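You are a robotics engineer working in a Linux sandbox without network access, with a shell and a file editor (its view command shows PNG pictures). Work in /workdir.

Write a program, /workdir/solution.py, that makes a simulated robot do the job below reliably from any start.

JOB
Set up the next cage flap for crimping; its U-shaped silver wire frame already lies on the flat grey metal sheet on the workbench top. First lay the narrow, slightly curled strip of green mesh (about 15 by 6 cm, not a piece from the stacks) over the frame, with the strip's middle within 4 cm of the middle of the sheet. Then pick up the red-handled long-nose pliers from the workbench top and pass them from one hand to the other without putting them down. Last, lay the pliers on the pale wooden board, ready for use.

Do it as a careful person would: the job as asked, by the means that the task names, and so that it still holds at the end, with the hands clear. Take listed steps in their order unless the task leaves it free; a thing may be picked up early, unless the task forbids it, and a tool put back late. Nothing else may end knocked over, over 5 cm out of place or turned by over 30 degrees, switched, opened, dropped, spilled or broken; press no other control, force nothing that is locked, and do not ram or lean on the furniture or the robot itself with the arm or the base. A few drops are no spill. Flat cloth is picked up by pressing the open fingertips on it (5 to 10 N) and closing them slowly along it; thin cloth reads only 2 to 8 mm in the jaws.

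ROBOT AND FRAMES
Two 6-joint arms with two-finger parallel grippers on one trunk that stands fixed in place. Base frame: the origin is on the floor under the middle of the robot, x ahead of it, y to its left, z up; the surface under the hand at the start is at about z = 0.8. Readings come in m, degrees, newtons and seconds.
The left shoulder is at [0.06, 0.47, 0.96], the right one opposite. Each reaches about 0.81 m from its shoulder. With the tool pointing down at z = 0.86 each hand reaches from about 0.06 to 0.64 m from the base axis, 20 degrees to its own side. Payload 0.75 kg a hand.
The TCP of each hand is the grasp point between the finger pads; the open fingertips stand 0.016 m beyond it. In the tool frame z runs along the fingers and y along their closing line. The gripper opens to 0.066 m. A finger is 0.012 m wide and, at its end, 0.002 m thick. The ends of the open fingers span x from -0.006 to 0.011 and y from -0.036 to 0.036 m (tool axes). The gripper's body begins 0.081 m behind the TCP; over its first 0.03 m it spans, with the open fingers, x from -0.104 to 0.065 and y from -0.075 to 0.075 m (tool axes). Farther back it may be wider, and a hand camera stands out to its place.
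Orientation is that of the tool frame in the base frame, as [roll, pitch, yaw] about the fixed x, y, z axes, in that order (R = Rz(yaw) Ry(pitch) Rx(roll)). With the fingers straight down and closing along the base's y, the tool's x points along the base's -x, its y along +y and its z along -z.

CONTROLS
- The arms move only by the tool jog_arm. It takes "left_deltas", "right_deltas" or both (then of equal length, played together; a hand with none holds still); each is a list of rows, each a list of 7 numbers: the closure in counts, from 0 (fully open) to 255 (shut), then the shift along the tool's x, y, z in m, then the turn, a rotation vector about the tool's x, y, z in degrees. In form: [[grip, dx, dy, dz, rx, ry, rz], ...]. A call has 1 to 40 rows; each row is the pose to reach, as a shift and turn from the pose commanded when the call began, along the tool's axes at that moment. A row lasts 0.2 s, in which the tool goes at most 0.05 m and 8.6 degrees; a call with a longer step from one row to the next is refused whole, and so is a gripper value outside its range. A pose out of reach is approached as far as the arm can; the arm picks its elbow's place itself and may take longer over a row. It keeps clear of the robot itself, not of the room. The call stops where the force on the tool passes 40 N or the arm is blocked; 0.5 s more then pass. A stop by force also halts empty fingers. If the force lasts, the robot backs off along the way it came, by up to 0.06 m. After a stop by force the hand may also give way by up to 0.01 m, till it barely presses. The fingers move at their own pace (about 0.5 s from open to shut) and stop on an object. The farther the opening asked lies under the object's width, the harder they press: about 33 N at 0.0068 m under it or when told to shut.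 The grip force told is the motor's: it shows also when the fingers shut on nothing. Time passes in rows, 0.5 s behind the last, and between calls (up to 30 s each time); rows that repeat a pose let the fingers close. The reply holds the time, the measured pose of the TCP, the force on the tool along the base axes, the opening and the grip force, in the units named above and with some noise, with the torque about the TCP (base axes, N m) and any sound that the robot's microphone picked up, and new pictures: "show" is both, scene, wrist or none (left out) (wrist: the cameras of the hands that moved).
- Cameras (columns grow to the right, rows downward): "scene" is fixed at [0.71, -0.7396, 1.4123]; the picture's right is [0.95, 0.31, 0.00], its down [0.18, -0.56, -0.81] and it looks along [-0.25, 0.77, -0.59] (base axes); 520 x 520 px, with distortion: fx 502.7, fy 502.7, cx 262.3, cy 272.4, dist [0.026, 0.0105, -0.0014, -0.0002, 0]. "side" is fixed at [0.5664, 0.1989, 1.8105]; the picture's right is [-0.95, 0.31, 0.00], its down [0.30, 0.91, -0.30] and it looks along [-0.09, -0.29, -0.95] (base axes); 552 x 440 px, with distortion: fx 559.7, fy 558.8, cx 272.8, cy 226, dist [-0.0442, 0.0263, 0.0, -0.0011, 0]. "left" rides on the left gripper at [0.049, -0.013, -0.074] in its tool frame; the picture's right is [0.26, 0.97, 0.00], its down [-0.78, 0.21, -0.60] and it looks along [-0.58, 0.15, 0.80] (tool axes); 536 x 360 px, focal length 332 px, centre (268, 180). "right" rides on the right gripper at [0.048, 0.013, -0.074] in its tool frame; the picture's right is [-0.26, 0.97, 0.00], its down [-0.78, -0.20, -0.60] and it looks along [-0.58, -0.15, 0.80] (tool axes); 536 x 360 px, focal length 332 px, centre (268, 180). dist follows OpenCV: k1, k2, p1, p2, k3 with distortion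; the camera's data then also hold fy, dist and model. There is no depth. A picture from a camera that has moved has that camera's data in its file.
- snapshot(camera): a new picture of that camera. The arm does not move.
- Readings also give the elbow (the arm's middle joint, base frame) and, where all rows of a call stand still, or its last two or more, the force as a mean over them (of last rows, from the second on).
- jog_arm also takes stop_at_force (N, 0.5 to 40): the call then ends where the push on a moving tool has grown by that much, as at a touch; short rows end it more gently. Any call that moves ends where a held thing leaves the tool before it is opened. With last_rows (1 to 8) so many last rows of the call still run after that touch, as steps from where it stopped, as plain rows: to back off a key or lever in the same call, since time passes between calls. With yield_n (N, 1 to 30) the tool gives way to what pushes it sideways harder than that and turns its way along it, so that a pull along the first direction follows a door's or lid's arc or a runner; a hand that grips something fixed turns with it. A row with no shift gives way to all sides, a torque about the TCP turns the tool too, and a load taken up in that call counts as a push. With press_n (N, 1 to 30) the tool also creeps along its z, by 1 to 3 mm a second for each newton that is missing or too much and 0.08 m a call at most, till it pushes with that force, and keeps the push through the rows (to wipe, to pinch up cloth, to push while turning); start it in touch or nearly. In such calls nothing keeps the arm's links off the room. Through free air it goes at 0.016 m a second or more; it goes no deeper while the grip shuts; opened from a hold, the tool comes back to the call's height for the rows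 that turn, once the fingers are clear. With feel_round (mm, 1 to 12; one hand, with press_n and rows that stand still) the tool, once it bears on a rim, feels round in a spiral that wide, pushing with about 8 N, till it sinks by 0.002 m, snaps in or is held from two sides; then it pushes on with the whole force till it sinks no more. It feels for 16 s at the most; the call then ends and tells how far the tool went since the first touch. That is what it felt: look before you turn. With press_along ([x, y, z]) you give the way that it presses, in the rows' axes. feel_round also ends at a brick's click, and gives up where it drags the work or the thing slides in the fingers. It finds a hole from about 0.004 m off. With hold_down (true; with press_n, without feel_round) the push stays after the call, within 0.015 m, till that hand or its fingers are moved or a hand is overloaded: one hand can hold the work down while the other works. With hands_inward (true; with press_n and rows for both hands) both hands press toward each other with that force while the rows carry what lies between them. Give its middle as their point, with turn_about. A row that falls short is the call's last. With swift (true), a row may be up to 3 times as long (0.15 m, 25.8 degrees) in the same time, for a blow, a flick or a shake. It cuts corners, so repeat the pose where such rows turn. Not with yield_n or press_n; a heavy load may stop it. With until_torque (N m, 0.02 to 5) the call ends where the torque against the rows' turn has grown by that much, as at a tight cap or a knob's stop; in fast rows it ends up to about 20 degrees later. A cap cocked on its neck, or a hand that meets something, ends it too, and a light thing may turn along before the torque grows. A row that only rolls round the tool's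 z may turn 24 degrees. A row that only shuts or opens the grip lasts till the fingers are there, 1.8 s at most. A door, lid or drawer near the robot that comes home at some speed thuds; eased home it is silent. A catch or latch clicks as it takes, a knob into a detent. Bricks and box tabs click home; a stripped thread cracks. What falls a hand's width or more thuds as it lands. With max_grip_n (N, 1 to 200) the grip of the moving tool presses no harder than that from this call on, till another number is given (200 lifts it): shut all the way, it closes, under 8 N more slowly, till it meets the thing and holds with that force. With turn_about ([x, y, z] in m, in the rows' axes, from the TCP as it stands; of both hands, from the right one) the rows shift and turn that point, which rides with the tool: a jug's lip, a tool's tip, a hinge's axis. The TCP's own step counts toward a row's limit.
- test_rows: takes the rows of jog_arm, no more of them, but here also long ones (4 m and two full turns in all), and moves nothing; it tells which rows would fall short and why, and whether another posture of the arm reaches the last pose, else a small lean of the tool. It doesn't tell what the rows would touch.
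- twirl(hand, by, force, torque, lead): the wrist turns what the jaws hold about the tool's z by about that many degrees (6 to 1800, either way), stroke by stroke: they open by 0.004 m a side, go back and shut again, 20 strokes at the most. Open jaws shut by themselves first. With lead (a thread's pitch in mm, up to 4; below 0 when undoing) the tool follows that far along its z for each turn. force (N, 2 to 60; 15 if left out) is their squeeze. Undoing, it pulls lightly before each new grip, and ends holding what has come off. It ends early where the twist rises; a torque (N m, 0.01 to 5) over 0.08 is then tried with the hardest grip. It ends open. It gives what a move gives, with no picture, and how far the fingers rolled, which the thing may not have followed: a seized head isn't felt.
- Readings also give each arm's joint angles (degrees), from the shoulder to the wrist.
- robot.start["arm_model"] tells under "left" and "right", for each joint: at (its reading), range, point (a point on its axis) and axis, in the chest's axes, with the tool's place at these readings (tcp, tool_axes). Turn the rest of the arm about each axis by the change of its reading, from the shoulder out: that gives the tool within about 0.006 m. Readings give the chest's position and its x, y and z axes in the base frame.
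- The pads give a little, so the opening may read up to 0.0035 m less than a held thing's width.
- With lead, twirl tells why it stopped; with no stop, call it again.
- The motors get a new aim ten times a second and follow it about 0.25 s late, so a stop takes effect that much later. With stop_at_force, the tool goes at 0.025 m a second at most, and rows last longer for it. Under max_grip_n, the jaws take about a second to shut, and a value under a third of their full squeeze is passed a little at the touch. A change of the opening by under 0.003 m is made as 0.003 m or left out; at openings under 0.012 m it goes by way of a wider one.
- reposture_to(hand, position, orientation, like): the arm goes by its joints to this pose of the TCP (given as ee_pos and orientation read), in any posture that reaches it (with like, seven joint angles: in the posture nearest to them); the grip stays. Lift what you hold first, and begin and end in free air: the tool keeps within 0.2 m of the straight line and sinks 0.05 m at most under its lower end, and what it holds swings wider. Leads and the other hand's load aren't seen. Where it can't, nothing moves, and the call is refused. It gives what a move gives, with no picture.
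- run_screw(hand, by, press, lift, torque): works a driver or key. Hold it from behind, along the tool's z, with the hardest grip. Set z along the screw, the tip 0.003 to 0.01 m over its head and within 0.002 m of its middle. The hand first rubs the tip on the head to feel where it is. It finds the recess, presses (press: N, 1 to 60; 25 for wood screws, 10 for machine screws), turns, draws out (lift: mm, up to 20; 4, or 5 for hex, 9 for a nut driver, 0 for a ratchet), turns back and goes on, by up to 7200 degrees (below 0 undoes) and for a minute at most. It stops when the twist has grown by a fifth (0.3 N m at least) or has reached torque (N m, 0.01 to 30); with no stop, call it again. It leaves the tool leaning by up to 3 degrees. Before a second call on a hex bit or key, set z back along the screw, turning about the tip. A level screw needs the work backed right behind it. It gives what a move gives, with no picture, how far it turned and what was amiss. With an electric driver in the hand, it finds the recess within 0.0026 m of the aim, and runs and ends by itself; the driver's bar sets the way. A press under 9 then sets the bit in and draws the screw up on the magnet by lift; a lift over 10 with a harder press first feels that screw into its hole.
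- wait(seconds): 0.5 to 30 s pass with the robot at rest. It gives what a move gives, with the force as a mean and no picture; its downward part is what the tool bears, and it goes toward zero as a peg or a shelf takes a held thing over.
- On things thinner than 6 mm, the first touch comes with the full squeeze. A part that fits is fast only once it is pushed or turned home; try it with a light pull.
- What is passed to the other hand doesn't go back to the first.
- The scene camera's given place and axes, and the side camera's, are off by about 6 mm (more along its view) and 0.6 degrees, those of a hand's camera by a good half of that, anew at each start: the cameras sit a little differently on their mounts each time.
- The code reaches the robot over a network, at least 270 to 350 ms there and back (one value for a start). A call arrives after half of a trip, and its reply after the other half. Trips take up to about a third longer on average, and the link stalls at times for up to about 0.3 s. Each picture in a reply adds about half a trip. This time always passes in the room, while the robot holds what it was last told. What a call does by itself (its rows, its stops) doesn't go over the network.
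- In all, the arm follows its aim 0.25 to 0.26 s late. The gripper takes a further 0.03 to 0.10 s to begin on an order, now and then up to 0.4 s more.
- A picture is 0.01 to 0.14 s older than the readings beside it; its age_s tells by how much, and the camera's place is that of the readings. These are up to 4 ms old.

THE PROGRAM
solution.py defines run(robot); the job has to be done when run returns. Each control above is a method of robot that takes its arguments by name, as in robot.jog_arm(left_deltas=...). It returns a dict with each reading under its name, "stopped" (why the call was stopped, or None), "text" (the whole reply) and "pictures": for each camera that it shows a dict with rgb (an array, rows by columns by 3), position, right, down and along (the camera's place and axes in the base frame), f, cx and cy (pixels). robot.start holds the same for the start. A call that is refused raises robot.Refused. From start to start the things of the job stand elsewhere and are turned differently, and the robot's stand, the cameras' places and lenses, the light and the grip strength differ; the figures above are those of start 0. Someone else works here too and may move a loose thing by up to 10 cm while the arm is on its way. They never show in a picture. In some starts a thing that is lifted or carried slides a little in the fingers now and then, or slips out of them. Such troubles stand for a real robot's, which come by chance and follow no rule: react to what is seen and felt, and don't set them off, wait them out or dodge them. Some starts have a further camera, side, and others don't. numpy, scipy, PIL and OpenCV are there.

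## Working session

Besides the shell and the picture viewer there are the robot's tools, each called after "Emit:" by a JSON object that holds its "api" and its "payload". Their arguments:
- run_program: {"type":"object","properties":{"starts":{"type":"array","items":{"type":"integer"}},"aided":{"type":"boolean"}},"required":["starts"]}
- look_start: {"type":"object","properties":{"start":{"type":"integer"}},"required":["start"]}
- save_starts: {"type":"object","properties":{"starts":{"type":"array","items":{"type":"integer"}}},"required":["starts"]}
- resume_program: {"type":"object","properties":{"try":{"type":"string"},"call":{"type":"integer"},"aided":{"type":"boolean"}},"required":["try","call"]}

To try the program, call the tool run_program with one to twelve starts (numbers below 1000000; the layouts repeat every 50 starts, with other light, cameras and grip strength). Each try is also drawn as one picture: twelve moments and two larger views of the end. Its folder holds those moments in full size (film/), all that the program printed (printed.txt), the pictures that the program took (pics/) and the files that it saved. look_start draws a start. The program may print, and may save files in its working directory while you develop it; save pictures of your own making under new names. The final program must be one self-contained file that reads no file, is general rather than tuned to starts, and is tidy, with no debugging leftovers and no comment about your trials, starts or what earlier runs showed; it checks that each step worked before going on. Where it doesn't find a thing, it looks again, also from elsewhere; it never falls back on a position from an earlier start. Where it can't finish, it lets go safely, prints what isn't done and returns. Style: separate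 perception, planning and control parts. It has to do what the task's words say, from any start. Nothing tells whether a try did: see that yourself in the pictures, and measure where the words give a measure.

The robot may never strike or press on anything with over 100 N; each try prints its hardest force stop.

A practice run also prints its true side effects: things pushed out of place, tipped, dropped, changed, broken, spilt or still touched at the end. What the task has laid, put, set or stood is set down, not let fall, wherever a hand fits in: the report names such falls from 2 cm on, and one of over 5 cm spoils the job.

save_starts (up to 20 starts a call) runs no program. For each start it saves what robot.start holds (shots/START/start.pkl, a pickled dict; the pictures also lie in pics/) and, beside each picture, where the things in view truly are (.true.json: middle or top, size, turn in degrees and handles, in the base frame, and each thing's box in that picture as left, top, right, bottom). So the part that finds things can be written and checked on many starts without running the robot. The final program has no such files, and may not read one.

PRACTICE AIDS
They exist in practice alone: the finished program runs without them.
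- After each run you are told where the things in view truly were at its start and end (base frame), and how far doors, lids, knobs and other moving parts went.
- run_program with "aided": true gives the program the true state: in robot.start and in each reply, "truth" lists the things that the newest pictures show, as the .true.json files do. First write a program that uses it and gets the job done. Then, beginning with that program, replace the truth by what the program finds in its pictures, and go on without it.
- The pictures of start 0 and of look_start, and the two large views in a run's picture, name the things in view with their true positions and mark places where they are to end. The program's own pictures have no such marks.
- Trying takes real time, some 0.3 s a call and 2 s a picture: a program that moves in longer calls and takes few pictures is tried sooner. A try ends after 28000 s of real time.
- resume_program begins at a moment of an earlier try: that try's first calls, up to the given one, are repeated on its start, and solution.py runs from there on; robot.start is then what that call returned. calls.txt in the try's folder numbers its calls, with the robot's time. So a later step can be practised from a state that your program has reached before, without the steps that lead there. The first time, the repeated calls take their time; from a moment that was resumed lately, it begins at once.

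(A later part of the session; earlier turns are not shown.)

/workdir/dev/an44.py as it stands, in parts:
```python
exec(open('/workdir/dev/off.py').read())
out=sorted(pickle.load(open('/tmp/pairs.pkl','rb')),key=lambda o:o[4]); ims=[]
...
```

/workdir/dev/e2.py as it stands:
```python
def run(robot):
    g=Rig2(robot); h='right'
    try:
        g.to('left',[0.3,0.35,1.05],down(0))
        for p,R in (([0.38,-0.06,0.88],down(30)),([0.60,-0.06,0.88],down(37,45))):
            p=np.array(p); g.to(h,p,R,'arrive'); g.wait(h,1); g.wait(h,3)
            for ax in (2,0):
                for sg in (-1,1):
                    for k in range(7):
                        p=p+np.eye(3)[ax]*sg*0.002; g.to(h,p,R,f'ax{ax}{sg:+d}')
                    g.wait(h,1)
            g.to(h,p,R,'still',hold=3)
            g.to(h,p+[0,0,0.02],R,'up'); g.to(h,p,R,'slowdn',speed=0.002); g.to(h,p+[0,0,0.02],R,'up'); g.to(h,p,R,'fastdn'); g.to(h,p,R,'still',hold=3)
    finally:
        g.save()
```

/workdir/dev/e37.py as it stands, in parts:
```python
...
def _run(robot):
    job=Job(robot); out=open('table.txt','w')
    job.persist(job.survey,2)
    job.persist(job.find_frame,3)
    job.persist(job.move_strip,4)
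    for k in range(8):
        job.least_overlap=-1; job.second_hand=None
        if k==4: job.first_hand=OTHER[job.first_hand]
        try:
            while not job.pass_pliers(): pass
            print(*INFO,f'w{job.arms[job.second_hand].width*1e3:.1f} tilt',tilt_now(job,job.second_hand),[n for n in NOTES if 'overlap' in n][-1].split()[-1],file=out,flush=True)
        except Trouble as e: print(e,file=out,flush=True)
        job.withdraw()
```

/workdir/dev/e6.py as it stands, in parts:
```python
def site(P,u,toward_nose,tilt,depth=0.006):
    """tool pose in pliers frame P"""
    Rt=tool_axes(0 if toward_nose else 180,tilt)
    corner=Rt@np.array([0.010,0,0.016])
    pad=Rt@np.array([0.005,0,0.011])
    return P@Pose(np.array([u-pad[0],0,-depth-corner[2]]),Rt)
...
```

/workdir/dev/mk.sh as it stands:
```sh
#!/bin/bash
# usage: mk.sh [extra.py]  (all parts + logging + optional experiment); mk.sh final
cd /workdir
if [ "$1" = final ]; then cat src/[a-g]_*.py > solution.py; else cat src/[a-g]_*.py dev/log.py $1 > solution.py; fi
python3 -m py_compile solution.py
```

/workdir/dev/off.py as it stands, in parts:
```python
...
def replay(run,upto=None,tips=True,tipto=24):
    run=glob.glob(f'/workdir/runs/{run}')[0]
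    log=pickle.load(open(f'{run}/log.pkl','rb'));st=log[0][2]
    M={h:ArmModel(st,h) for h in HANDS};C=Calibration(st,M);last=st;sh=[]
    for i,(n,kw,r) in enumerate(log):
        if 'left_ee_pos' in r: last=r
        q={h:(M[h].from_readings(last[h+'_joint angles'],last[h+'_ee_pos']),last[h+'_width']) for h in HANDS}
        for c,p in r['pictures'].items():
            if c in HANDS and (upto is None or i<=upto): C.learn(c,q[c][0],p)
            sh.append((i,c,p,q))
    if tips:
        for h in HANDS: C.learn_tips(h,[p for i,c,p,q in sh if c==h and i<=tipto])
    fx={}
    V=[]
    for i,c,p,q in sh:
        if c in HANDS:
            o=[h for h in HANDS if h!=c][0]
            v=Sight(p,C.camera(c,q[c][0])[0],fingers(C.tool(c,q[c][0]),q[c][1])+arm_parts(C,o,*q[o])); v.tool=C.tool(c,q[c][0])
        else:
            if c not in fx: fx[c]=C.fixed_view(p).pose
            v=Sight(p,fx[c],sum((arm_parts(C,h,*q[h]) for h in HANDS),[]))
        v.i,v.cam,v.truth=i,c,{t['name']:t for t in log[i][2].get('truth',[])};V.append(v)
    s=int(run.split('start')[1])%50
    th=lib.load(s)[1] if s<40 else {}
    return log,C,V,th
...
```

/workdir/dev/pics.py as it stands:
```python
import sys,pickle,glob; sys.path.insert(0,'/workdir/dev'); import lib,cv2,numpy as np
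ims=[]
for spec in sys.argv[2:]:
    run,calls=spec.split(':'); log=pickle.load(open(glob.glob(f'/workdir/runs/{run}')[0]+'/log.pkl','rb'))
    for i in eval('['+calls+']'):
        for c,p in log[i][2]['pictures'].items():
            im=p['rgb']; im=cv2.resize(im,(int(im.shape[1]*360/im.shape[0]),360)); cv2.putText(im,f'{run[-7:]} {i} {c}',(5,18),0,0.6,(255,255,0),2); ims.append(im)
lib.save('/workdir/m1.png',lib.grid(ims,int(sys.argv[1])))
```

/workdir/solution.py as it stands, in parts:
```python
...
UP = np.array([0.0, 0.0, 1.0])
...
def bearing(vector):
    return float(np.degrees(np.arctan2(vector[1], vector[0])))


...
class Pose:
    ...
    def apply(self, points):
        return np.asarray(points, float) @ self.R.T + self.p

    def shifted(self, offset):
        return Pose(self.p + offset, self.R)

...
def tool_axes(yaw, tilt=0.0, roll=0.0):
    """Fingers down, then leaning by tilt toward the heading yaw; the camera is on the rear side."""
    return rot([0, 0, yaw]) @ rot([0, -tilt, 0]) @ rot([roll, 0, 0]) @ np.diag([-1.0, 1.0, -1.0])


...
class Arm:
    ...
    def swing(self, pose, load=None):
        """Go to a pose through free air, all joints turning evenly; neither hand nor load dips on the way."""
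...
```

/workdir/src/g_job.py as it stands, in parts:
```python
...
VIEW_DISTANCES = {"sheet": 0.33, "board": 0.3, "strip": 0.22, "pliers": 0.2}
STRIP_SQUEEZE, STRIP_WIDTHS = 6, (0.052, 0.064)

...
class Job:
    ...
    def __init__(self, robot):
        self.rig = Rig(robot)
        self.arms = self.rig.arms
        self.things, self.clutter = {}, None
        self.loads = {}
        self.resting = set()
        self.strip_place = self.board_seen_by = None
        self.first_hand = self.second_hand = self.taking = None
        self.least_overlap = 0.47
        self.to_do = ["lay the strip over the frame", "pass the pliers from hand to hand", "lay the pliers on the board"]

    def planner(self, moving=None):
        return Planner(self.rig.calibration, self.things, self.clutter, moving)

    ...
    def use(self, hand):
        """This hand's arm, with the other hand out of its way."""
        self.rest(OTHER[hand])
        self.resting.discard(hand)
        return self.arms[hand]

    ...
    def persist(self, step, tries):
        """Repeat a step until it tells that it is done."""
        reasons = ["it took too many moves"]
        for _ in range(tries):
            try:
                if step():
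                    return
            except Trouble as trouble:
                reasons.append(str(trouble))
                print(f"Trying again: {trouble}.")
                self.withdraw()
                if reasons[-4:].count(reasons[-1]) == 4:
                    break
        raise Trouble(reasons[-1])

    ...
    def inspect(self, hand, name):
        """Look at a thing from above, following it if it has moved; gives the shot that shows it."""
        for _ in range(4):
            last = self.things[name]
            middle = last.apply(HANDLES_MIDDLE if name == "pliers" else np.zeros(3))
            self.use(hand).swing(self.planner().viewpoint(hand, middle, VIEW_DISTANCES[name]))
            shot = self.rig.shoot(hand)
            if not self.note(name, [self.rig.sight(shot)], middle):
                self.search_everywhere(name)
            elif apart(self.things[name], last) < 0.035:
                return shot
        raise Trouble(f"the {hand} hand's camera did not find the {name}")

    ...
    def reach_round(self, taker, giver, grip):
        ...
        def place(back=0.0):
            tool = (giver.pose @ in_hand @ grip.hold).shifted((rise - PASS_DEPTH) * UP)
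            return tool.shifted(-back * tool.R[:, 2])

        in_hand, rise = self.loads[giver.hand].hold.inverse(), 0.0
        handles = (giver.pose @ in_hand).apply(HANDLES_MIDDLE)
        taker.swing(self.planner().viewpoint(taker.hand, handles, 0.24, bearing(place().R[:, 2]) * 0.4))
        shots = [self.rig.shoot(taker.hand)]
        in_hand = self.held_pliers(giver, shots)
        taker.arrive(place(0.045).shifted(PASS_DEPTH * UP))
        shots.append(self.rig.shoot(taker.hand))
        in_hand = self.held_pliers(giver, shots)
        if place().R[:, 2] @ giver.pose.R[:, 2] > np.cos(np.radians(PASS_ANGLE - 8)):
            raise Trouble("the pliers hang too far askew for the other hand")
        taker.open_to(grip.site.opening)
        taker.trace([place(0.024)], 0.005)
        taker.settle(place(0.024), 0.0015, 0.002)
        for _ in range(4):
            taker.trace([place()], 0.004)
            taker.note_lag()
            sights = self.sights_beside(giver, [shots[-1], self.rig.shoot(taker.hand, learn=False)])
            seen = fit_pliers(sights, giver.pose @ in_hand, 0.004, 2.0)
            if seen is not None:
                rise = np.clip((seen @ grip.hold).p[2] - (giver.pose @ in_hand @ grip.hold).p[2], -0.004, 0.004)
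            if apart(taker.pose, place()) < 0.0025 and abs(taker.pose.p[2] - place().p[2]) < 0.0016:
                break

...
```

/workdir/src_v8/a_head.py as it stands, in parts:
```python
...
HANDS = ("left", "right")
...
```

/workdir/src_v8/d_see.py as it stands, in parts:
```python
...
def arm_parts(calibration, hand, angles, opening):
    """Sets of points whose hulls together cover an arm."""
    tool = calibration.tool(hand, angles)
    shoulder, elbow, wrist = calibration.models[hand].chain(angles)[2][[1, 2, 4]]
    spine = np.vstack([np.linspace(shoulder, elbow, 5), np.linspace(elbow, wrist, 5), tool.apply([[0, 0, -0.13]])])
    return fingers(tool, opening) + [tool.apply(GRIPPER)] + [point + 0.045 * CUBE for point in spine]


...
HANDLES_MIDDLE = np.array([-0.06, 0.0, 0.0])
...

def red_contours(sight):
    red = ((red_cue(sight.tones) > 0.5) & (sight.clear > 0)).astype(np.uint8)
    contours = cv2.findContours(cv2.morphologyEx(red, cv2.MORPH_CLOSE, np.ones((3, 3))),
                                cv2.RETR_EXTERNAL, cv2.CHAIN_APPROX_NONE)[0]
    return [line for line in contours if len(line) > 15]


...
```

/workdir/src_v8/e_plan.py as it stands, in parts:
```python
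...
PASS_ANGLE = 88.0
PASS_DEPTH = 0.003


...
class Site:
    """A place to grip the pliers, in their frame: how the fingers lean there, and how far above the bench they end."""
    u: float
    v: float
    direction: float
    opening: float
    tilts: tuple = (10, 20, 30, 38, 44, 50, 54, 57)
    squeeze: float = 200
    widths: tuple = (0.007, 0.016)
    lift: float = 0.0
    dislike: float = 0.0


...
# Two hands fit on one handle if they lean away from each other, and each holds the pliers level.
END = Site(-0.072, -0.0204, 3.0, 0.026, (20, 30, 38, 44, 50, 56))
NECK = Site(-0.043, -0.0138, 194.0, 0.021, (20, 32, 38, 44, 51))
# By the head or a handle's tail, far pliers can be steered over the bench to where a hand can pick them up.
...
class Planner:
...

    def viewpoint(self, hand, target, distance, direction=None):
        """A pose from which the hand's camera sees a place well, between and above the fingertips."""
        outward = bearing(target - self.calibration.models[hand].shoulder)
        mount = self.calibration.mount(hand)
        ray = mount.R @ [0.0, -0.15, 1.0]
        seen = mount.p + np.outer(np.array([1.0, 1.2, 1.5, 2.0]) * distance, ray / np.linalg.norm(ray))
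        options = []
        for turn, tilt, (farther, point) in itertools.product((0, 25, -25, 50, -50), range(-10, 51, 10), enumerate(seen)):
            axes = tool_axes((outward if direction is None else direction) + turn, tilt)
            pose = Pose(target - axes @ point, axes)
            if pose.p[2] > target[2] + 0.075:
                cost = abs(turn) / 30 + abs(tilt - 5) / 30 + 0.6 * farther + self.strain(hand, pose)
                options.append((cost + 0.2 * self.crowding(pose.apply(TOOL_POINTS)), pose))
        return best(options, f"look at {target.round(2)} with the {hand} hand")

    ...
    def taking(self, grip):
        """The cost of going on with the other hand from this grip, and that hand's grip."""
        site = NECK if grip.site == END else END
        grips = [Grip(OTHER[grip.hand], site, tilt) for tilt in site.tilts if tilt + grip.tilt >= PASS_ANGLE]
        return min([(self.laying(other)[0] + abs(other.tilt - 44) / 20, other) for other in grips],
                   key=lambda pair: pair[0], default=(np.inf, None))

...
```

```bash
cd /workdir; python3 - <<'E'
s=open('dev/off.py').read()
s=s.replace("    V=[]\n","    V=[]; B={h:[] for h in HANDS}\n").replace("+arm_parts(C,o,*q[o])); v.tool","+arm_parts(C,o,*q[o]),np.median(B[c],axis=0) if len(B[c])>=5 else None); B[c].append(v.balance); v.tool")
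open('dev/off.py','w').write(s)
E
python3 dev/t2.py '065_start303' '058_start111' '056*' 2>&1 | cut -c1-170;  python3 dev/pics.py 2 058_start111:132,134 065_start303:70,72
```

```text
065_start303 72 held_pliers [78.9  0.   0.  78.9  0.1  0.1 78.9  0.   0. ]
056_start29 55 search [80.6  0.   0.  83.3  0.3  0.  83.3  0.3  0.2]
056_start29 70 search [90.3  0.   0.  95.8  0.6  0.5 90.3  0.   0. ]
48 [78.9  0.   0.  78.9  0.   0.  78.9  0.   0. ] [98.3  0.   0.  98.8  0.1  0.  98.4  0.   0. ] [100.    0.    0.  100.    0.6   0.5 100.    0.3   0.2]
```

View /workdir/m1.png

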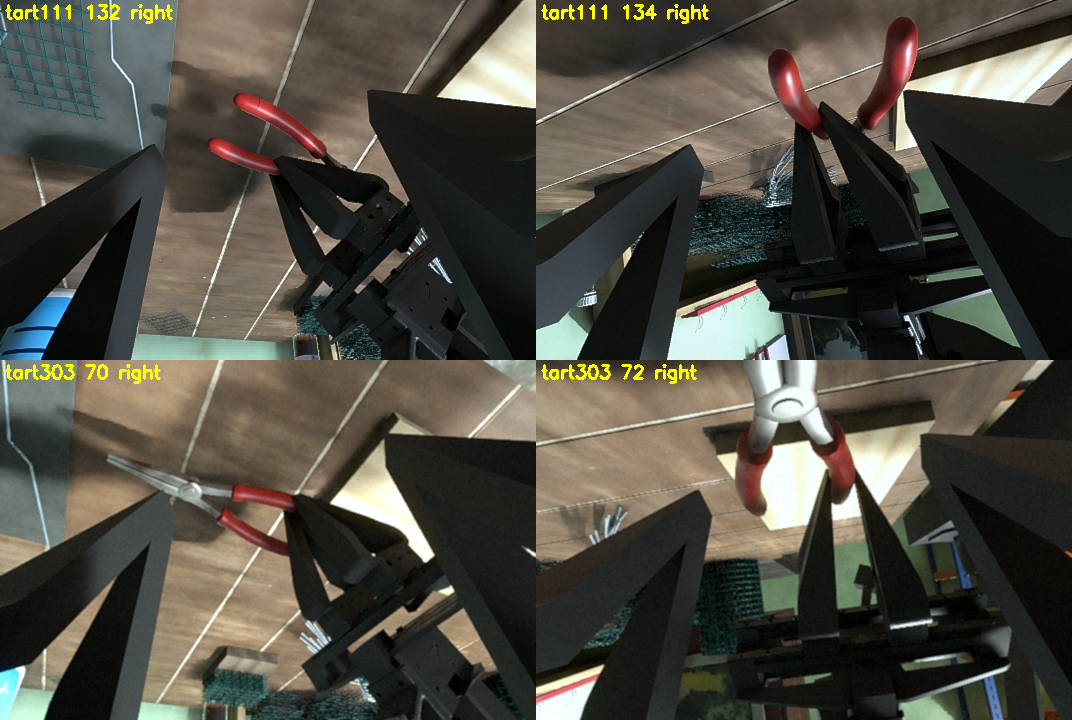

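```bash
cd /workdir; python3 - <<'E'
def sub(p,*pairs):
    s=open(p).read()
    for old,new in pairs:
        assert s.count(old)==1,(p,old,s.count(old)); s=s.replace(old,new)
    open(p,'w').write(s)
sub('src/d_see.py',('''def red_contours(sight):
    red =''','''def red_contours(sight):
    """Outlines of what is red, closed over streaks of sheen."""
    red ='''),('cv2.MORPH_CLOSE, np.ones((3, 3))),\n                                cv2.RETR_EXTERNAL','cv2.MORPH_CLOSE, np.ones((7, 7))),\n                                cv2.RETR_EXTERNAL'))
sub('src/e_plan.py',('PASS_DEPTH = 0.003\n',''),
('''    """A place to grip the pliers, in their frame: how the fingers lean there, and how far above the bench they end."""
''','''    """A place to grip the pliers, in their frame, and how the fingers lean there.

    On the bench the fingers end lift above the pliers' underside; in the air they reach depth below it.
    """
'''),
('''    lift: float = 0.0
''','''    lift: float = 0.0
    depth: float = 0.0
'''),
('(20, 30, 38, 44, 50, 56))','(20, 30, 38, 44, 50, 56), depth=0.003)'),
('(20, 32, 38, 44, 51))','(20, 32, 38, 44, 51), depth=0.001)'),
('''    def viewpoint(self, hand, target, distance, direction=None):
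        """A pose from which the hand's camera sees a place well, between and above the fingertips."""
        outward = bearing(target - self.calibration.models[hand].shoulder)
''','''    def viewpoint(self, hand, target, distance, direction):
        """A pose from which the hand's camera sees a place well, between and above the fingertips."""
'''),
('tool_axes((outward if direction is None else direction) + turn, tilt)','tool_axes(direction + turn, tilt)'))
sub('src/g_job.py',('(rise - PASS_DEPTH)','(rise - grip.site.depth)'),('place(0.045).shifted(PASS_DEPTH * UP)','place(0.045).shifted(0.003 * UP)'),
('.p[2], -0.004, 0.004)','.p[2], 0.0, 0.004)'),
('''        self.least_overlap = 0.47
''','''        self.least_overlap, self.setbacks = 0.47, 0
'''),
('''                reasons.append(str(trouble))
''','''                reasons.append(str(trouble))
                self.setbacks += 1
'''),
('''        """Look at a thing from above, following it if it has moved; gives the shot that shows it."""
        for _ in range(4):
            last = self.things[name]
            middle = last.apply(HANDLES_MIDDLE if name == "pliers" else np.zeros(3))
            self.use(hand).swing(self.planner().viewpoint(hand, middle, VIEW_DISTANCES[name]))
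''','''        """Look at a thing from above, following it if it has moved; gives the shot that shows it.

        Each further look, and each one after a setback, is from another side.
        """
        arm = self.arms[hand]
        for look in range(4):
            last = self.things[name]
            middle = last.apply(HANDLES_MIDDLE if name == "pliers" else np.zeros(3))
            direction = bearing(middle - arm.model.shoulder) + ASIDES[(self.setbacks + look) % len(ASIDES)]
            self.use(hand).swing(self.planner().viewpoint(hand, middle, VIEW_DISTANCES[name], direction))
'''),
('''STRIP_SQUEEZE, STRIP_WIDTHS''' + ' = 6','''ASIDES = (0, 25, -25)
STRIP_SQUEEZE, STRIP_WIDTHS = 6'''))
s=open('dev/e37.py').read().replace('range(8)','range(7)').replace('k==4','k==2'); open('dev/e37.py','w').write(s)
E
dev/mk.sh dev/e37.py; grep -n PASS_DEPTH solution.py
```

```text
(no output)
```

Emit:
{"api": "run_program", "payload": {"starts": [304,309], "aided": true}}

```text
start 304: the program ran to its end; ended at 686 s after 352 calls; force stops 0; side effects: nose pliers went back to the first hand; picture: runs/067_start304/film.png
truly, at the start (base frame, m): curled fifteen by six centimetre mesh panel middle [0.321, -0.026, 0.807], turned 64.0 degrees; zinc sheet middle [0.41, -0.23, 0.801], turned -90.0 degrees; long-nose pliers middle [0.618, -0.027, 0.807], turned -178.0 degrees; cage base board middle [0.35, 0.194, 0.807], turned 95.0 degrees; wire frame middle [0.451, -0.209, 0.803], turned -90.0 degrees; bottle cap middle [0.589, -0.431, 0.995], turned -70.0 degrees; water bottle middle [0.589, -0.431, 0.899], turned -70.0 degrees; long-nose pliers handle middle [0.639, -0.05, 0.807], turned to 0.0 degrees (shut 0.0, open 30.0)
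truly, at the end (base frame, m): curled fifteen by six centimetre mesh panel middle [0.396, -0.219, 0.81], turned 0.0 degrees; zinc sheet middle [0.41, -0.23, 0.801], turned -90.0 degrees; long-nose pliers middle [0.514, -0.021, 0.807], turned -92.0 degrees; cage base board middle [0.35, 0.194, 0.807], turned 95.0 degrees; wire frame middle [0.451, -0.209, 0.803], turned -90.0 degrees; bottle cap middle [0.589, -0.431, 0.995], turned -70.0 degrees; water bottle middle [0.589, -0.431, 0.899], turned -70.0 degrees
truly, parts that move: long-nose pliers handle turns from 0 (shut) to 30 (open) degrees: 0 at the start, 0 to 1.3 on the way, 0.1 at the end; row of wire tips turns from 0 (shut) to 120 (open) degrees: -0 at the start, -0 to -0 on the way, -0 at the end; row of wire tips turns from 0 (shut) to 120 (open) degrees: 0 at the start, 0 to 0 on the way, 0 at the end; row of wire ends turns from 0 (shut) to 100 (open) degrees: -0 at the start, -0 to -0 on the way, -0 at the end; row of wire ends turns from 0 (shut) to 100 (open) degrees: 0 at the start, 0 to 0 on the way, 0 at the end; row of wire tips turns from 0 (shut) to 120 (open) degrees: -0 at the start, -0 to -0 on the way, -0 at the end; row of wire tips turns from 0 (shut) to 120 (open) degrees: -0 at the start, -0 to -0 on the way, -0 at the end; row of wire tips turns from 0 (shut) to 120 (open) degrees: -0 at the start, -0 to -0 on the way, -0 at the end

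start 309: the program ran to its end; ended at 684 s after 366 calls; force stops 0; side effects: nose pliers went back to the first hand; picture: runs/067_start309/film.png
truly, at the start (base frame, m): curled fifteen by six centimetre mesh panel middle [0.384, -0.058, 0.807], turned 57.0 degrees; zinc sheet middle [0.41, -0.23, 0.801], turned -90.0 degrees; long-nose pliers middle [0.673, -0.04, 0.807], turned 136.0 degrees; cage base board middle [0.354, 0.159, 0.807], turned 96.0 degrees; wire frame middle [0.451, -0.209, 0.803], turned -90.0 degrees; bottle cap middle [0.589, -0.431, 0.995], turned -70.0 degrees; water bottle middle [0.589, -0.431, 0.899], turned -70.0 degrees; long-nose pliers handle middle [0.671, -0.071, 0.807], turned to 0.0 degrees (shut 0.0, open 30.0); finished mesh flap middle [0.598, 0.294, 0.822], turned 138.0 degrees; finished mesh flap middle [0.597, 0.302, 0.829], turned 138.0 degrees; finished mesh flap middle [0.601, 0.296, 0.825], turned 137.0 degrees; finished mesh flap middle [0.594, 0.293, 0.812], turned 136.0 degrees; finished mesh flap middle [0.59, 0.299, 0.815], turned 135.0 degrees; finished mesh flap middle [0.602, 0.304, 0.836], turned 139.0 degrees; finished mesh flap middle [0.597, 0.306, 0.832], turned 134.0 degrees; finished mesh flap middle [0.592, 0.295, 0.808], turned 137.0 degrees
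truly, at the end (base frame, m): curled fifteen by six centimetre mesh panel middle [0.4, -0.219, 0.81], turned 0.0 degrees; zinc sheet middle [0.41, -0.23, 0.801], turned -90.0 degrees; long-nose pliers middle [0.522, 0.053, 0.807], turned 77.0 degrees; cage base board middle [0.354, 0.159, 0.807], turned 96.0 degrees; wire frame middle [0.451, -0.209, 0.803], turned -90.0 degrees; bottle cap middle [0.589, -0.431, 0.995], turned -70.0 degrees; water bottle middle [0.589, -0.431, 0.899], turned -70.0 degrees
truly, parts that move: long-nose pliers handle turns from 0 (shut) to 30 (open) degrees: 0 at the start, 0 to 1.2 on the way, 1.2 at the end; row of wire tips turns from 0 (shut) to 120 (open) degrees: -0 at the start, -0 to -0 on the way, -0 at the end; row of wire tips turns from 0 (shut) to 120 (open) degrees: -0 at the start, -0 to -0 on the way, -0 at the end; row of wire tips turns from 0 (shut) to 120 (open) degrees: 0 at the start, 0 to 0 on the way, -0 at the end; row of wire ends turns from 0 (shut) to 100 (open) degrees: -0 at the start, -0 to -0 on the way, -0 at the end; row of wire tips turns from 0 (shut) to 120 (open) degrees: -0 at the start, -0 to -0 on the way, -0 at the end; row of wire ends turns from 0 (shut) to 100 (open) degrees: -0 at the start, -0 to -0 on the way, -0 at the end; row of wire ends turns from 0 (shut) to 100 (open) degrees: 0 at the start, 0 to 0 on the way, 0 at the end
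```

```bash
cd /workdir; for f in runs/067*/table.txt; do echo $f; cut -c1-230 $f; done
```

```text
runs/067_start304/table.txt
-7.7/-9.3 -6.8/-7.7 -3.0/-1.7 drift 8.9 [l END t44 k0.0] t0 0 w10.9 tilt 1 0.91
-2.8/-3.8 drift 2.2 [l END t44 k0.0] t0 0 w10.9 tilt 0 0.95
1.0/1.1 -1.2/-0.2 drift -0.6 [r NECK t51 k0.0] t0 6 w10.5 tilt 6 0.73
-1.9/-0.7 drift 3.4 [r NECK t51 k0.0] t0 5 w10.5 tilt 5 0.78
-1.6/-1.0 drift 7.1 [r NECK t51 k0.0] t0 2 w10.5 tilt 2 0.72
-0.5/1.8 drift 3.2 [r NECK t51 k0.0] t0 11 w10.2 tilt 12 0.78
-5.4/-2.0 -1.0/-0.2 -3.6/-0.0 -5.3/-0.7 drift 5.6 [r NECK t51 k0.0] t0 9 w10.2 tilt 11 0.67
runs/067_start309/table.txt
-4.2/-3.8 drift 5.9 [r END t44 k0.0] t0 1 w10.4 tilt 1 0.85
-4.8/-4.0 -3.9/-3.4 drift 5.0 [r END t44 k0.0] t0 1 w10.4 tilt 1 0.87
-0.2/-1.4 drift 9.4 [l NECK t44 k0.0] t0 1 w10.0 tilt 1 0.93
-0.9/-1.2 drift 4.6 [l NECK t44 k0.0] t0 1 w10.4 tilt 1 0.94
-1.1/-0.6 drift 6.4 [l NECK t44 k0.0] t0 1 w10.0 tilt 1 0.93
-1.6/-2.7 0.5/1.3 drift 9.4 [l NECK t44 k0.0] t0 1 w10.4 tilt 1 0.94
-3.3/-2.7 -3.9/-5.8 -3.7/-4.5 -1.8/-3.2 drift 7.9 [l NECK t44 k0.0] t0 4 w10.4 tilt 4 0.93
```

```bash
cd /workdir; sed -i 's|abs(other.tilt - 44) / 20, other|abs(other.tilt - 44) / 10, other|' src/e_plan.py; grep -n "other.tilt - 44" src/e_plan.py; dev/mk.sh
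```

```text
191:        return min([(self.laying(other)[0] + abs(other.tilt - 44) / 10, other) for other in grips],
```

Emit:
{"api": "run_program", "payload": {"starts": [311,312,313,314,315,316,317,318,319,320]}}

```text
start 311: the program ran to its end; ended at 345 s after 160 calls; force stops 0; side effects: none; picture: runs/068_start311/film.png
truly, at the start (base frame, m): curled fifteen by six centimetre mesh panel middle [0.392, 0.009, 0.807], turned 122.0 degrees; zinc sheet middle [0.41, -0.18, 0.801], turned -90.0 degrees; long-nose pliers middle [0.721, 0.0, 0.807], turned 129.0 degrees; cage base board middle [0.352, 0.238, 0.807], turned 82.0 degrees; wire frame middle [0.451, -0.159, 0.803], turned -90.0 degrees; bottle cap middle [0.589, -0.381, 0.995], turned -70.0 degrees; water bottle middle [0.589, -0.381, 0.899], turned -70.0 degrees; spike stand middle [0.726, 0.183, 0.867], turned -90.0 degrees; mesh square middle [0.741, 0.183, 0.848], turned -90.0 degrees; mesh square middle [0.742, 0.183, 0.846], turned -90.0 degrees; mesh square middle [0.742, 0.184, 0.844], turned -90.0 degrees; mesh square middle [0.742, 0.184, 0.842], turned -90.0 degrees; mesh square middle [0.742, 0.183, 0.838], turned -91.0 degrees; mesh square middle [0.743, 0.184, 0.84], turned -90.0 degrees; mesh square middle [0.743, 0.182, 0.836], turned -91.0 degrees; finished mesh flap middle [0.597, 0.344, 0.822], turned 138.0 degrees
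truly, at the end (base frame, m): curled fifteen by six centimetre mesh panel middle [0.397, -0.17, 0.81], turned -179.0 degrees; zinc sheet middle [0.41, -0.18, 0.801], turned -90.0 degrees; long-nose pliers middle [0.361, 0.221, 0.822], turned 66.0 degrees; cage base board middle [0.353, 0.238, 0.807], turned 82.0 degrees; long-nose pliers handle middle [0.331, 0.211, 0.822], turned to 0.0 degrees (shut 0.0, open 30.0); bottle cap middle [0.589, -0.381, 0.995], turned -70.0 degrees; wire frame middle [0.451, -0.159, 0.803], turned -90.0 degrees; water bottle middle [0.589, -0.381, 0.899], turned -70.0 degrees
truly, parts that move: long-nose pliers handle turns from 0 (shut) to 30 (open) degrees: 0 at the start, 0 to 0.5 on the way, 0 at the end; row of wire ends turns from 0 (shut) to 100 (open) degrees: -0 at the start, -0 to -0 on the way, -0 at the end; row of wire tips turns from 0 (shut) to 120 (open) degrees: -0 at the start, -0 to -0 on the way, -0 at the end; row of wire tips turns from 0 (shut) to 120 (open) degrees: -0 at the start, -0 to -0 on the way, -0 at the end; row of wire tips turns from 0 (shut) to 120 (open) degrees: -0 at the start, -0 to -0 on the way, -0 at the end; row of wire tips turns from 0 (shut) to 120 (open) degrees: -0 at the start, -0 to -0 on the way, -0 at the end; row of wire ends turns from 0 (shut) to 100 (open) degrees: -0 at the start, -0 to -0 on the way, -0 at the end; row of wire tips turns from 0 (shut) to 120 (open) degrees: -0 at the start, -0 to -0 on the way, -0 at the end
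Trying again: the left hand was stopped: stopped in row 10 (left hand): the held thing left the tool; the commanded pose is now the measured one.
Done: the strip lies over the frame, and the pliers changed hands and lie on the board.

start 312: the program ran to its end; ended at 211 s after 97 calls; force stops 0; side effects: none; picture: runs/068_start312/film.png
truly, at the start (base frame, m): curled fifteen by six centimetre mesh panel middle [0.331, -0.02, 0.807], turned -134.0 degrees; zinc sheet middle [0.41, -0.23, 0.801], turned -90.0 degrees; long-nose pliers middle [0.68, -0.091, 0.807], turned -167.0 degrees; cage base board middle [0.314, 0.207, 0.807], turned -118.0 degrees; wire frame middle [0.451, -0.209, 0.803], turned -90.0 degrees; finished mesh flap middle [0.598, 0.294, 0.822], turned 138.0 degrees; finished mesh flap middle [0.597, 0.302, 0.829], turned 138.0 degrees
truly, at the end (base frame, m): curled fifteen by six centimetre mesh panel middle [0.4, -0.221, 0.81], turned 180.0 degrees; zinc sheet middle [0.41, -0.23, 0.801], turned -90.0 degrees; long-nose pliers middle [0.305, 0.214, 0.822], turned -117.0 degrees; cage base board middle [0.314, 0.207, 0.807], turned -118.0 degrees; long-nose pliers handle middle [0.335, 0.222, 0.822], turned to 0.5 degrees (shut 0.0, open 30.0); wire frame middle [0.451, -0.209, 0.803], turned -90.0 degrees; bottle cap middle [0.589, -0.431, 0.995], turned -70.0 degrees; water bottle middle [0.589, -0.431, 0.899], turned -70.0 degrees
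truly, parts that move: row of wire tips turns from 0 (shut) to 120 (open) degrees: -0 at the start, -0 to -0 on the way, -0 at the end; long-nose pliers handle turns from 0 (shut) to 30 (open) degrees: 0 at the start, 0 to 0.6 on the way, 0.5 at the end; row of wire tips turns from 0 (shut) to 120 (open) degrees: 0 at the start, 0 to 0 on the way, 0 at the end; row of wire tips turns from 0 (shut) to 120 (open) degrees: -0 at the start, -0 to -0 on the way, -0 at the end; row of wire tips turns from 0 (shut) to 120 (open) degrees: -0 at the start, -0 to -0 on the way, -0 at the end; row of wire tips turns from 0 (shut) to 120 (open) degrees: -0 at the start, -0 to -0 on the way, -0 at the end; row of wire tips turns from 0 (shut) to 120 (open) degrees: -0 at the start, -0 to -0 on the way, -0 at the end; row of wire tips turns from 0 (shut) to 120 (open) degrees: -0 at the start, -0 to -0 on the way, -0 at the end
Done: the strip lies over the frame, and the pliers changed hands and lie on the board.

start 313: the program ran to its end; ended at 239 s after 115 calls; force stops 0; side effects: none; picture: runs/068_start313/film.png
truly, at the start (base frame, m): curled fifteen by six centimetre mesh panel middle [0.308, -0.078, 0.807], turned -164.0 degrees; zinc sheet middle [0.41, -0.28, 0.801], turned -90.0 degrees; long-nose pliers middle [0.712, -0.034, 0.807], turned -151.0 degrees; cage base board middle [0.38, 0.1, 0.807], turned 0.0 degrees; wire frame middle [0.451, -0.259, 0.803], turned -90.0 degrees; bottle cap middle [0.589, -0.481, 0.995], turned -70.0 degrees; water bottle middle [0.589, -0.481, 0.899], turned -70.0 degrees; finished mesh flap middle [0.598, 0.244, 0.822], turned 138.0 degrees; finished mesh flap middle [0.601, 0.246, 0.825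], turned 137.0 degrees; finished mesh flap middle [0.597, 0.252, 0.829], turned 138.0 degrees; finished mesh flap middle [0.594, 0.243, 0.812], turned 136.0 degrees; mesh square middle [0.741, 0.083, 0.848], turned -90.0 degrees; finished mesh flap middle [0.59, 0.249, 0.815], turned 135.0 degrees; finished mesh flap middle [0.597, 0.256, 0.832], turned 134.0 degrees; mesh square middle [0.742, 0.083, 0.846], turned -90.0 degrees; finished mesh flap middle [0.602, 0.254, 0.836], turned 139.0 degrees
truly, at the end (base frame, m): curled fifteen by six centimetre mesh panel middle [0.404, -0.268, 0.81], turned 180.0 degrees; zinc sheet middle [0.41, -0.28, 0.801], turned -90.0 degrees; long-nose pliers middle [0.382, 0.089, 0.822], turned -2.0 degrees; cage base board middle [0.38, 0.1, 0.807], turned 0.0 degrees; wire frame middle [0.451, -0.259, 0.803], turned -90.0 degrees; bottle cap middle [0.589, -0.481, 0.995], turned -70.0 degrees; long-nose pliers handle middle [0.362, 0.113, 0.822], turned to 0.7 degrees (shut 0.0, open 30.0); water bottle middle [0.589, -0.481, 0.899], turned -70.0 degrees
truly, parts that move: row of wire tips turns from 0 (shut) to 120 (open) degrees: -0 at the start, -0 to -0 on the way, -0 at the end; long-nose pliers handle turns from 0 (shut) to 30 (open) degrees: 0 at the start, 0 to 0.7 on the way, 0.7 at the end; row of wire tips turns from 0 (shut) to 120 (open) degrees: -0 at the start, -0 to -0 on the way, -0 at the end; row of wire tips turns from 0 (shut) to 120 (open) degrees: -0 at the start, -0 to -0 on the way, -0 at the end; row of wire tips turns from 0 (shut) to 120 (open) degrees: -0 at the start, -0 to -0 on the way, -0 at the end; row of wire tips turns from 0 (shut) to 120 (open) degrees: -0 at the start, -0 to -0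 on the way, -0 at the end; row of wire tips turns from 0 (shut) to 120 (open) degrees: -0 at the start, -0 to -0 on the way, -0 at the end; row of wire tips turns from 0 (shut) to 120 (open) degrees: -0 at the start, -0 to -0 on the way, -0 at the end
Done: the strip lies over the frame, and the pliers changed hands and lie on the board.

start 314: the program ran to its end; ended at 295 s after 147 calls; force stops 0; side effects: none; picture: runs/068_start314/film.png
truly, at the start (base frame, m): curled fifteen by six centimetre mesh panel middle [0.402, -0.05, 0.807], turned 6.0 degrees; zinc sheet middle [0.41, -0.18, 0.801], turned -90.0 degrees; long-nose pliers middle [0.609, 0.045, 0.807], turned -108.0 degrees; cage base board middle [0.32, 0.222, 0.807], turned 73.0 degrees; wire frame middle [0.451, -0.159, 0.803], turned -90.0 degrees; long-nose pliers handle middle [0.637, 0.057, 0.807], turned to 0.0 degrees (shut 0.0, open 30.0); bottle cap middle [0.589, -0.381, 0.995], turned -70.0 degrees
truly, at the end (base frame, m): curled fifteen by six centimetre mesh panel middle [0.397, -0.174, 0.81], turned 0.0 degrees; zinc sheet middle [0.41, -0.181, 0.801], turned -90.0 degrees; long-nose pliers middle [0.356, 0.171, 0.822], turned -110.0 degrees; cage base board middle [0.374, 0.173, 0.807], turned 73.0 degrees; bottle cap middle [0.589, -0.381, 0.995], turned -70.0 degrees; long-nose pliers handle middle [0.385, 0.183, 0.822], turned to 0.0 degrees (shut 0.0, open 30.0); wire frame middle [0.451, -0.159, 0.803], turned -90.0 degrees; water bottle middle [0.589, -0.381, 0.899], turned -70.0 degrees
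truly, parts that move: long-nose pliers handle turns from 0 (shut) to 30 (open) degrees: 0 at the start, 0 to 0.6 on the way, 0 at the end; row of wire tips turns from 0 (shut) to 120 (open) degrees: -0 at the start, -0 to -0 on the way, -0 at the end; row of wire ends turns from 0 (shut) to 100 (open) degrees: -0 at the start, -0 to -0 on the way, -0 at the end
Trying again: the right hand was stopped: stopped in row 1 (right hand): the held thing left the tool; the commanded pose is now the measured one.
Done: the strip lies over the frame, and the pliers changed hands and lie on the board.

start 315: the program ran to its end; ended at 272 s after 129 calls; force stops 0; side effects: none; picture: runs/068_start315/film.png
truly, at the start (base frame, m): curled fifteen by six centimetre mesh panel middle [0.418, -0.023, 0.807], turned 3.0 degrees; zinc sheet middle [0.41, -0.23, 0.801], turned -90.0 degrees; long-nose pliers middle [0.656, -0.044, 0.807], turned 177.0 degrees; cage base board middle [0.38, 0.15, 0.807], turned 0.0 degrees; wire frame middle [0.451, -0.209, 0.803], turned -90.0 degrees; bottle cap middle [0.589, -0.431, 0.995], turned -70.0 degrees; water bottle middle [0.589, -0.431, 0.899], turned -70.0 degrees
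truly, at the end (base frame, m): curled fifteen by six centimetre mesh panel middle [0.402, -0.219, 0.81], turned 180.0 degrees; zinc sheet middle [0.41, -0.23, 0.801], turned -90.0 degrees; long-nose pliers middle [0.381, 0.138, 0.822], turned -2.0 degrees; cage base board middle [0.38, 0.15, 0.807], turned 0.0 degrees; wire frame middle [0.451, -0.209, 0.803], turned -90.0 degrees; bottle cap middle [0.589, -0.431, 0.995], turned -70.0 degrees; long-nose pliers handle middle [0.361, 0.162, 0.822], turned to 0.2 degrees (shut 0.0, open 30.0); water bottle middle [0.589, -0.431, 0.899], turned -70.0 degrees
truly, parts that move: long-nose pliers handle turns from 0 (shut) to 30 (open) degrees: 0 at the start, 0 to 0.3 on the way, 0.2 at the end; row of wire tips turns from 0 (shut) to 120 (open) degrees: -0 at the start, -0 to -0 on the way, -0 at the end; row of wire tips turns from 0 (shut) to 120 (open) degrees: -0 at the start, -0 to -0 on the way, -0 at the end; row of wire tips turns from 0 (shut) to 120 (open) degrees: -0 at the start, -0 to -0 on the way, -0 at the end; row of wire tips turns from 0 (shut) to 120 (open) degrees: -0 at the start, -0 to -0 on the way, -0 at the end; row of wire tips turns from 0 (shut) to 120 (open) degrees: -0 at the start, -0 to -0 on the way, -0 at the end; row of wire tips turns from 0 (shut) to 120 (open) degrees: -0 at the start, -0 to -0 on the way, -0 at the end; row of wire tips turns from 0 (shut) to 120 (open) degrees: -0 at the start, -0 to -0 on the way, -0 at the end
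Done: the strip lies over the frame, and the pliers changed hands and lie on the board.

start 316: the program ran to its end; ended at 223 s after 105 calls; force stops 0; side effects: none; picture: runs/068_start316/film.png
truly, at the start (base frame, m): curled fifteen by six centimetre mesh panel middle [0.382, -0.028, 0.807], turned 145.0 degrees; zinc sheet middle [0.46, -0.23, 0.801], turned -90.0 degrees; long-nose pliers middle [0.571, -0.007, 0.807], turned -135.0 degrees; cage base board middle [0.43, 0.15, 0.807], turned 0.0 degrees; wire frame middle [0.501, -0.209, 0.803], turned -90.0 degrees; long-nose pliers handle middle [0.603, -0.009, 0.807], turned to 0.0 degrees (shut 0.0, open 30.0); bottle cap middle [0.639, -0.431, 0.995], turned -70.0 degrees
truly, at the end (base frame, m): curled fifteen by six centimetre mesh panel middle [0.447, -0.221, 0.81], turned 0.0 degrees; zinc sheet middle [0.46, -0.23, 0.801], turned -90.0 degrees; long-nose pliers middle [0.43, 0.139, 0.822], turned -1.0 degrees; cage base board middle [0.43, 0.15, 0.807], turned 0.0 degrees; wire frame middle [0.501, -0.209, 0.803], turned -90.0 degrees; long-nose pliers handle middle [0.41, 0.163, 0.822], turned to 0.4 degrees (shut 0.0, open 30.0); bottle cap middle [0.639, -0.431, 0.995], turned -70.0 degrees
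truly, parts that move: long-nose pliers handle turns from 0 (shut) to 30 (open) degrees: 0 at the start, 0 to 0.4 on the way, 0.4 at the end
Done: the strip lies over the frame, and the pliers changed hands and lie on the board.

start 317: the program ran to its end; ended at 311 s after 129 calls; force stops 0; side effects: none; picture: runs/068_start317/film.png
truly, at the start (base frame, m): curled fifteen by six centimetre mesh panel middle [0.356, -0.019, 0.807], turned 34.0 degrees; zinc sheet middle [0.46, -0.23, 0.801], turned -90.0 degrees; long-nose pliers middle [0.738, 0.008, 0.807], turned -153.0 degrees; cage base board middle [0.43, 0.15, 0.807], turned 0.0 degrees; wire frame middle [0.501, -0.209, 0.803], turned -90.0 degrees; bottle cap middle [0.639, -0.431, 0.995], turned -70.0 degrees
truly, at the end (base frame, m): curled fifteen by six centimetre mesh panel middle [0.454, -0.216, 0.81], turned 0.0 degrees; zinc sheet middle [0.46, -0.23, 0.801], turned -90.0 degrees; long-nose pliers middle [0.738, 0.024, 0.807], turned -140.0 degrees; cage base board middle [0.43, 0.15, 0.807], turned 0.0 degrees; wire frame middle [0.501, -0.209, 0.803], turned -90.0 degrees; bottle cap middle [0.639, -0.431, 0.995], turned -70.0 degrees
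truly, parts that move: long-nose pliers handle turns from 0 (shut) to 30 (open) degrees: 0 at the start, 0 to 0 on the way, -0 at the end; row of wire tips turns from 0 (shut) to 120 (open) degrees: -0 at the start, -0 to -0 on the way, -0 at the end; row of wire tips turns from 0 (shut) to 120 (open) degrees: -0 at the start, -0 to -0 on the way, -0 at the end; row of wire tips turns from 0 (shut) to 120 (open) degrees: -0 at the start, -0 to -0 on the way, -0 at the end; row of wire tips turns from 0 (shut) to 120 (open) degrees: -0 at the start, -0 to -0 on the way, -0 at the end; row of wire tips turns from 0 (shut) to 120 (open) degrees: -0 at the start, -0 to -0 on the way, -0 at the end; row of wire tips turns from 0 (shut) to 120 (open) degrees: -0 at the start, -0 to -0 on the way, -0 at the end; row of wire ends turns from 0 (shut) to 100 (open) degrees: -0 at the start, -0 to -0 on the way, -0 at the end
Trying again: the right hand was stopped: stopped in row 4 (right hand): the held thing left the tool; the commanded pose is now the measured one.
Trying again: the pliers lie out of reach.
Trying again: the pliers lie out of reach.
Trying again: the pliers lie out of reach.
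Trying again: the pliers lie out of reach.
Not done: pass the pliers from hand to hand; lay the pliers on the board. In the end the pliers lie out of reach.

start 318: the program ran to its end; ended at 248 s after 116 calls; force stops 0; side effects: none; picture: runs/068_start318/film.png
truly, at the start (base frame, m): curled fifteen by six centimetre mesh panel middle [0.385, -0.009, 0.807], turned -8.0 degrees; zinc sheet middle [0.46, -0.18, 0.801], turned -90.0 degrees; long-nose pliers middle [0.588, 0.042, 0.807], turned 81.0 degrees; cage base board middle [0.345, 0.26, 0.807], turned 96.0 degrees; wire frame middle [0.501, -0.159, 0.803], turned -90.0 degrees; long-nose pliers handle middle [0.561, 0.025, 0.807], turned to 0.0 degrees (shut 0.0, open 30.0); bottle cap middle [0.639, -0.381, 0.995], turned -70.0 degrees; water bottle middle [0.639, -0.381, 0.899], turned -70.0 degrees
truly, at the end (base frame, m): curled fifteen by six centimetre mesh panel middle [0.447, -0.17, 0.81], turned 180.0 degrees; zinc sheet middle [0.46, -0.18, 0.801], turned -90.0 degrees; long-nose pliers middle [0.356, 0.258, 0.822], turned 96.0 degrees; cage base board middle [0.345, 0.26, 0.807], turned 96.0 degrees; long-nose pliers handle middle [0.335, 0.235, 0.822], turned to 0.7 degrees (shut 0.0, open 30.0); wire frame middle [0.501, -0.159, 0.803], turned -90.0 degrees; bottle cap middle [0.639, -0.381, 0.995], turned -70.0 degrees
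truly, parts that move: long-nose pliers handle turns from 0 (shut) to 30 (open) degrees: 0 at the start, 0 to 0.7 on the way, 0.7 at the end; row of wire tips turns from 0 (shut) to 120 (open) degrees: -0 at the start, -0 to -0 on the way, -0 at the end
Done: the strip lies over the frame, and the pliers changed hands and lie on the board.

start 319: the program ran to its end; ended at 261 s after 114 calls; force stops 0; side effects: none; picture: runs/068_start319/film.png
truly, at the start (base frame, m): curled fifteen by six centimetre mesh panel middle [0.348, -0.027, 0.807], turned 163.0 degrees; zinc sheet middle [0.41, -0.23, 0.801], turned -90.0 degrees; long-nose pliers middle [0.699, 0.015, 0.807], turned -151.0 degrees; cage base board middle [0.38, 0.15, 0.807], turned 0.0 degrees; wire frame middle [0.451, -0.209, 0.803], turned -90.0 degrees; bottle cap middle [0.589, -0.431, 0.995], turned -70.0 degrees; water bottle middle [0.589, -0.431, 0.899], turned -70.0 degrees; mesh square middle [0.741, 0.133, 0.848], turned -90.0 degrees; spike stand middle [0.726, 0.133, 0.867], turned -90.0 degrees; mesh square middle [0.742, 0.133, 0.846], turned -90.0 degrees; mesh square middle [0.742, 0.133, 0.844], turned -90.0 degrees; mesh square middle [0.742, 0.133, 0.842], turned -90.0 degrees; mesh square middle [0.743, 0.133, 0.84], turned -90.0 degrees; mesh square middle [0.742, 0.133, 0.838], turned -91.0 degrees; mesh square middle [0.743, 0.132, 0.836], turned -91.0 degrees; mesh square middle [0.742, 0.134, 0.834], turned -93.0 degrees
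truly, at the end (base frame, m): curled fifteen by six centimetre mesh panel middle [0.396, -0.22, 0.81], turned 0.0 degrees; zinc sheet middle [0.41, -0.23, 0.801], turned -90.0 degrees; long-nose pliers middle [0.381, 0.143, 0.822], turned -1.0 degrees; cage base board middle [0.38, 0.153, 0.807], turned 0.0 degrees; wire frame middle [0.451, -0.209, 0.803], turned -90.0 degrees; long-nose pliers handle middle [0.361, 0.167, 0.822], turned to 0.5 degrees (shut 0.0, open 30.0); bottle cap middle [0.589, -0.431, 0.995], turned -70.0 degrees; water bottle middle [0.589, -0.431, 0.899], turned -70.0 degrees
truly, parts that move: row of wire tips turns from 0 (shut) to 120 (open) degrees: -0 at the start, -0 to -0 on the way, -0 at the end; row of wire ends turns from 0 (shut) to 100 (open) degrees: 0 at the start, 0 to 0 on the way, 0 at the end; row of wire tips turns from 0 (shut) to 120 (open) degrees: -0 at the start, -0 to -0 on the way, -0 at the end; row of wire tips turns from 0 (shut) to 120 (open) degrees: -0 at the start, -0 to -0 on the way, -0 at the end; long-nose pliers handle turns from 0 (shut) to 30 (open) degrees: 0 at the start, 0 to 0.5 on the way, 0.5 at the end; row of wire tips turns from 0 (shut) to 120 (open) degrees: -0 at the start, -0 to -0 on the way, -0 at the end; row of wire tips turns from 0 (shut) to 120 (open) degrees: -0 at the start, -0 to -0 on the way, -0 at the end; row of wire tips turns from 0 (shut) to 120 (open) degrees: -0 at the start, -0 to -0 on the way, -0 at the end
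Done: the strip lies over the frame, and the pliers changed hands and lie on the board.

start 320: the program ran to its end; ended at 222 s after 101 calls; force stops 0; side effects: none; picture: runs/068_start320/film.png
truly, at the start (base frame, m): curled fifteen by six centimetre mesh panel middle [0.355, 0.005, 0.807], turned 96.0 degrees; zinc sheet middle [0.41, -0.18, 0.801], turned -90.0 degrees; long-nose pliers middle [0.637, -0.041, 0.807], turned 9.0 degrees; cage base board middle [0.38, 0.2, 0.807], turned 0.0 degrees; wire frame middle [0.451, -0.159, 0.803], turned -90.0 degrees; bottle cap middle [0.589, -0.381, 0.995], turned -70.0 degrees; finished mesh flap middle [0.598, 0.344, 0.822], turned 138.0 degrees; water bottle middle [0.589, -0.381, 0.899], turned -70.0 degrees; finished mesh flap middle [0.597, 0.352, 0.829], turned 138.0 degrees; finished mesh flap middle [0.601, 0.346, 0.825], turned 137.0 degrees; finished mesh flap middle [0.594, 0.343, 0.812], turned 136.0 degrees; finished mesh flap middle [0.602, 0.354, 0.836], turned 139.0 degrees; finished mesh flap middle [0.59, 0.349, 0.815], turned 135.0 degrees; finished mesh flap middle [0.597, 0.356, 0.832], turned 134.0 degrees; long-nose pliers handle middle [0.612, -0.021, 0.807], turned to 0.0 degrees (shut 0.0, open 30.0); finished mesh flap middle [0.592, 0.345, 0.808], turned 137.0 degrees
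truly, at the end (base frame, m): curled fifteen by six centimetre mesh panel middle [0.399, -0.17, 0.81], turned 0.0 degrees; zinc sheet middle [0.41, -0.18, 0.801], turned -90.0 degrees; long-nose pliers middle [0.382, 0.205, 0.822], turned 179.0 degrees; cage base board middle [0.38, 0.2, 0.807], turned 0.0 degrees; bottle cap middle [0.589, -0.381, 0.995], turned -70.0 degrees; wire frame middle [0.451, -0.159, 0.803], turned -90.0 degrees; long-nose pliers handle middle [0.403, 0.182, 0.822], turned to 0.0 degrees (shut 0.0, open 30.0); water bottle middle [0.589, -0.381, 0.899], turned -70.0 degrees
truly, parts that move: long-nose pliers handle turns from 0 (shut) to 30 (open) degrees: 0 at the start, 0 to 0 on the way, 0 at the end; row of wire tips turns from 0 (shut) to 120 (open) degrees: -0 at the start, -0 to -0 on the way, -0 at the end; row of wire tips turns from 0 (shut) to 120 (open) degrees: -0 at the start, -0 to -0 on the way, -0 at the end; row of wire ends turns from 0 (shut) to 100 (open) degrees: -0 at the start, -0 to -0 on the way, -0 at the end; row of wire tips turns from 0 (shut) to 120 (open) degrees: -0 at the start, -0 to -0 on the way, -0 at the end; row of wire tips turns from 0 (shut) to 120 (open) degrees: -0 at the start, -0 to -0 on the way, -0 at the end; row of wire tips turns from 0 (shut) to 120 (open) degrees: -0 at the start, -0 to -0 on the way, -0 at the end; row of wire tips turns from 0 (shut) to 120 (open) degrees: 0 at the start, 0 to 0 on the way, 0 at the end
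Done: the strip lies over the frame, and the pliers changed hands and lie on the board.
```

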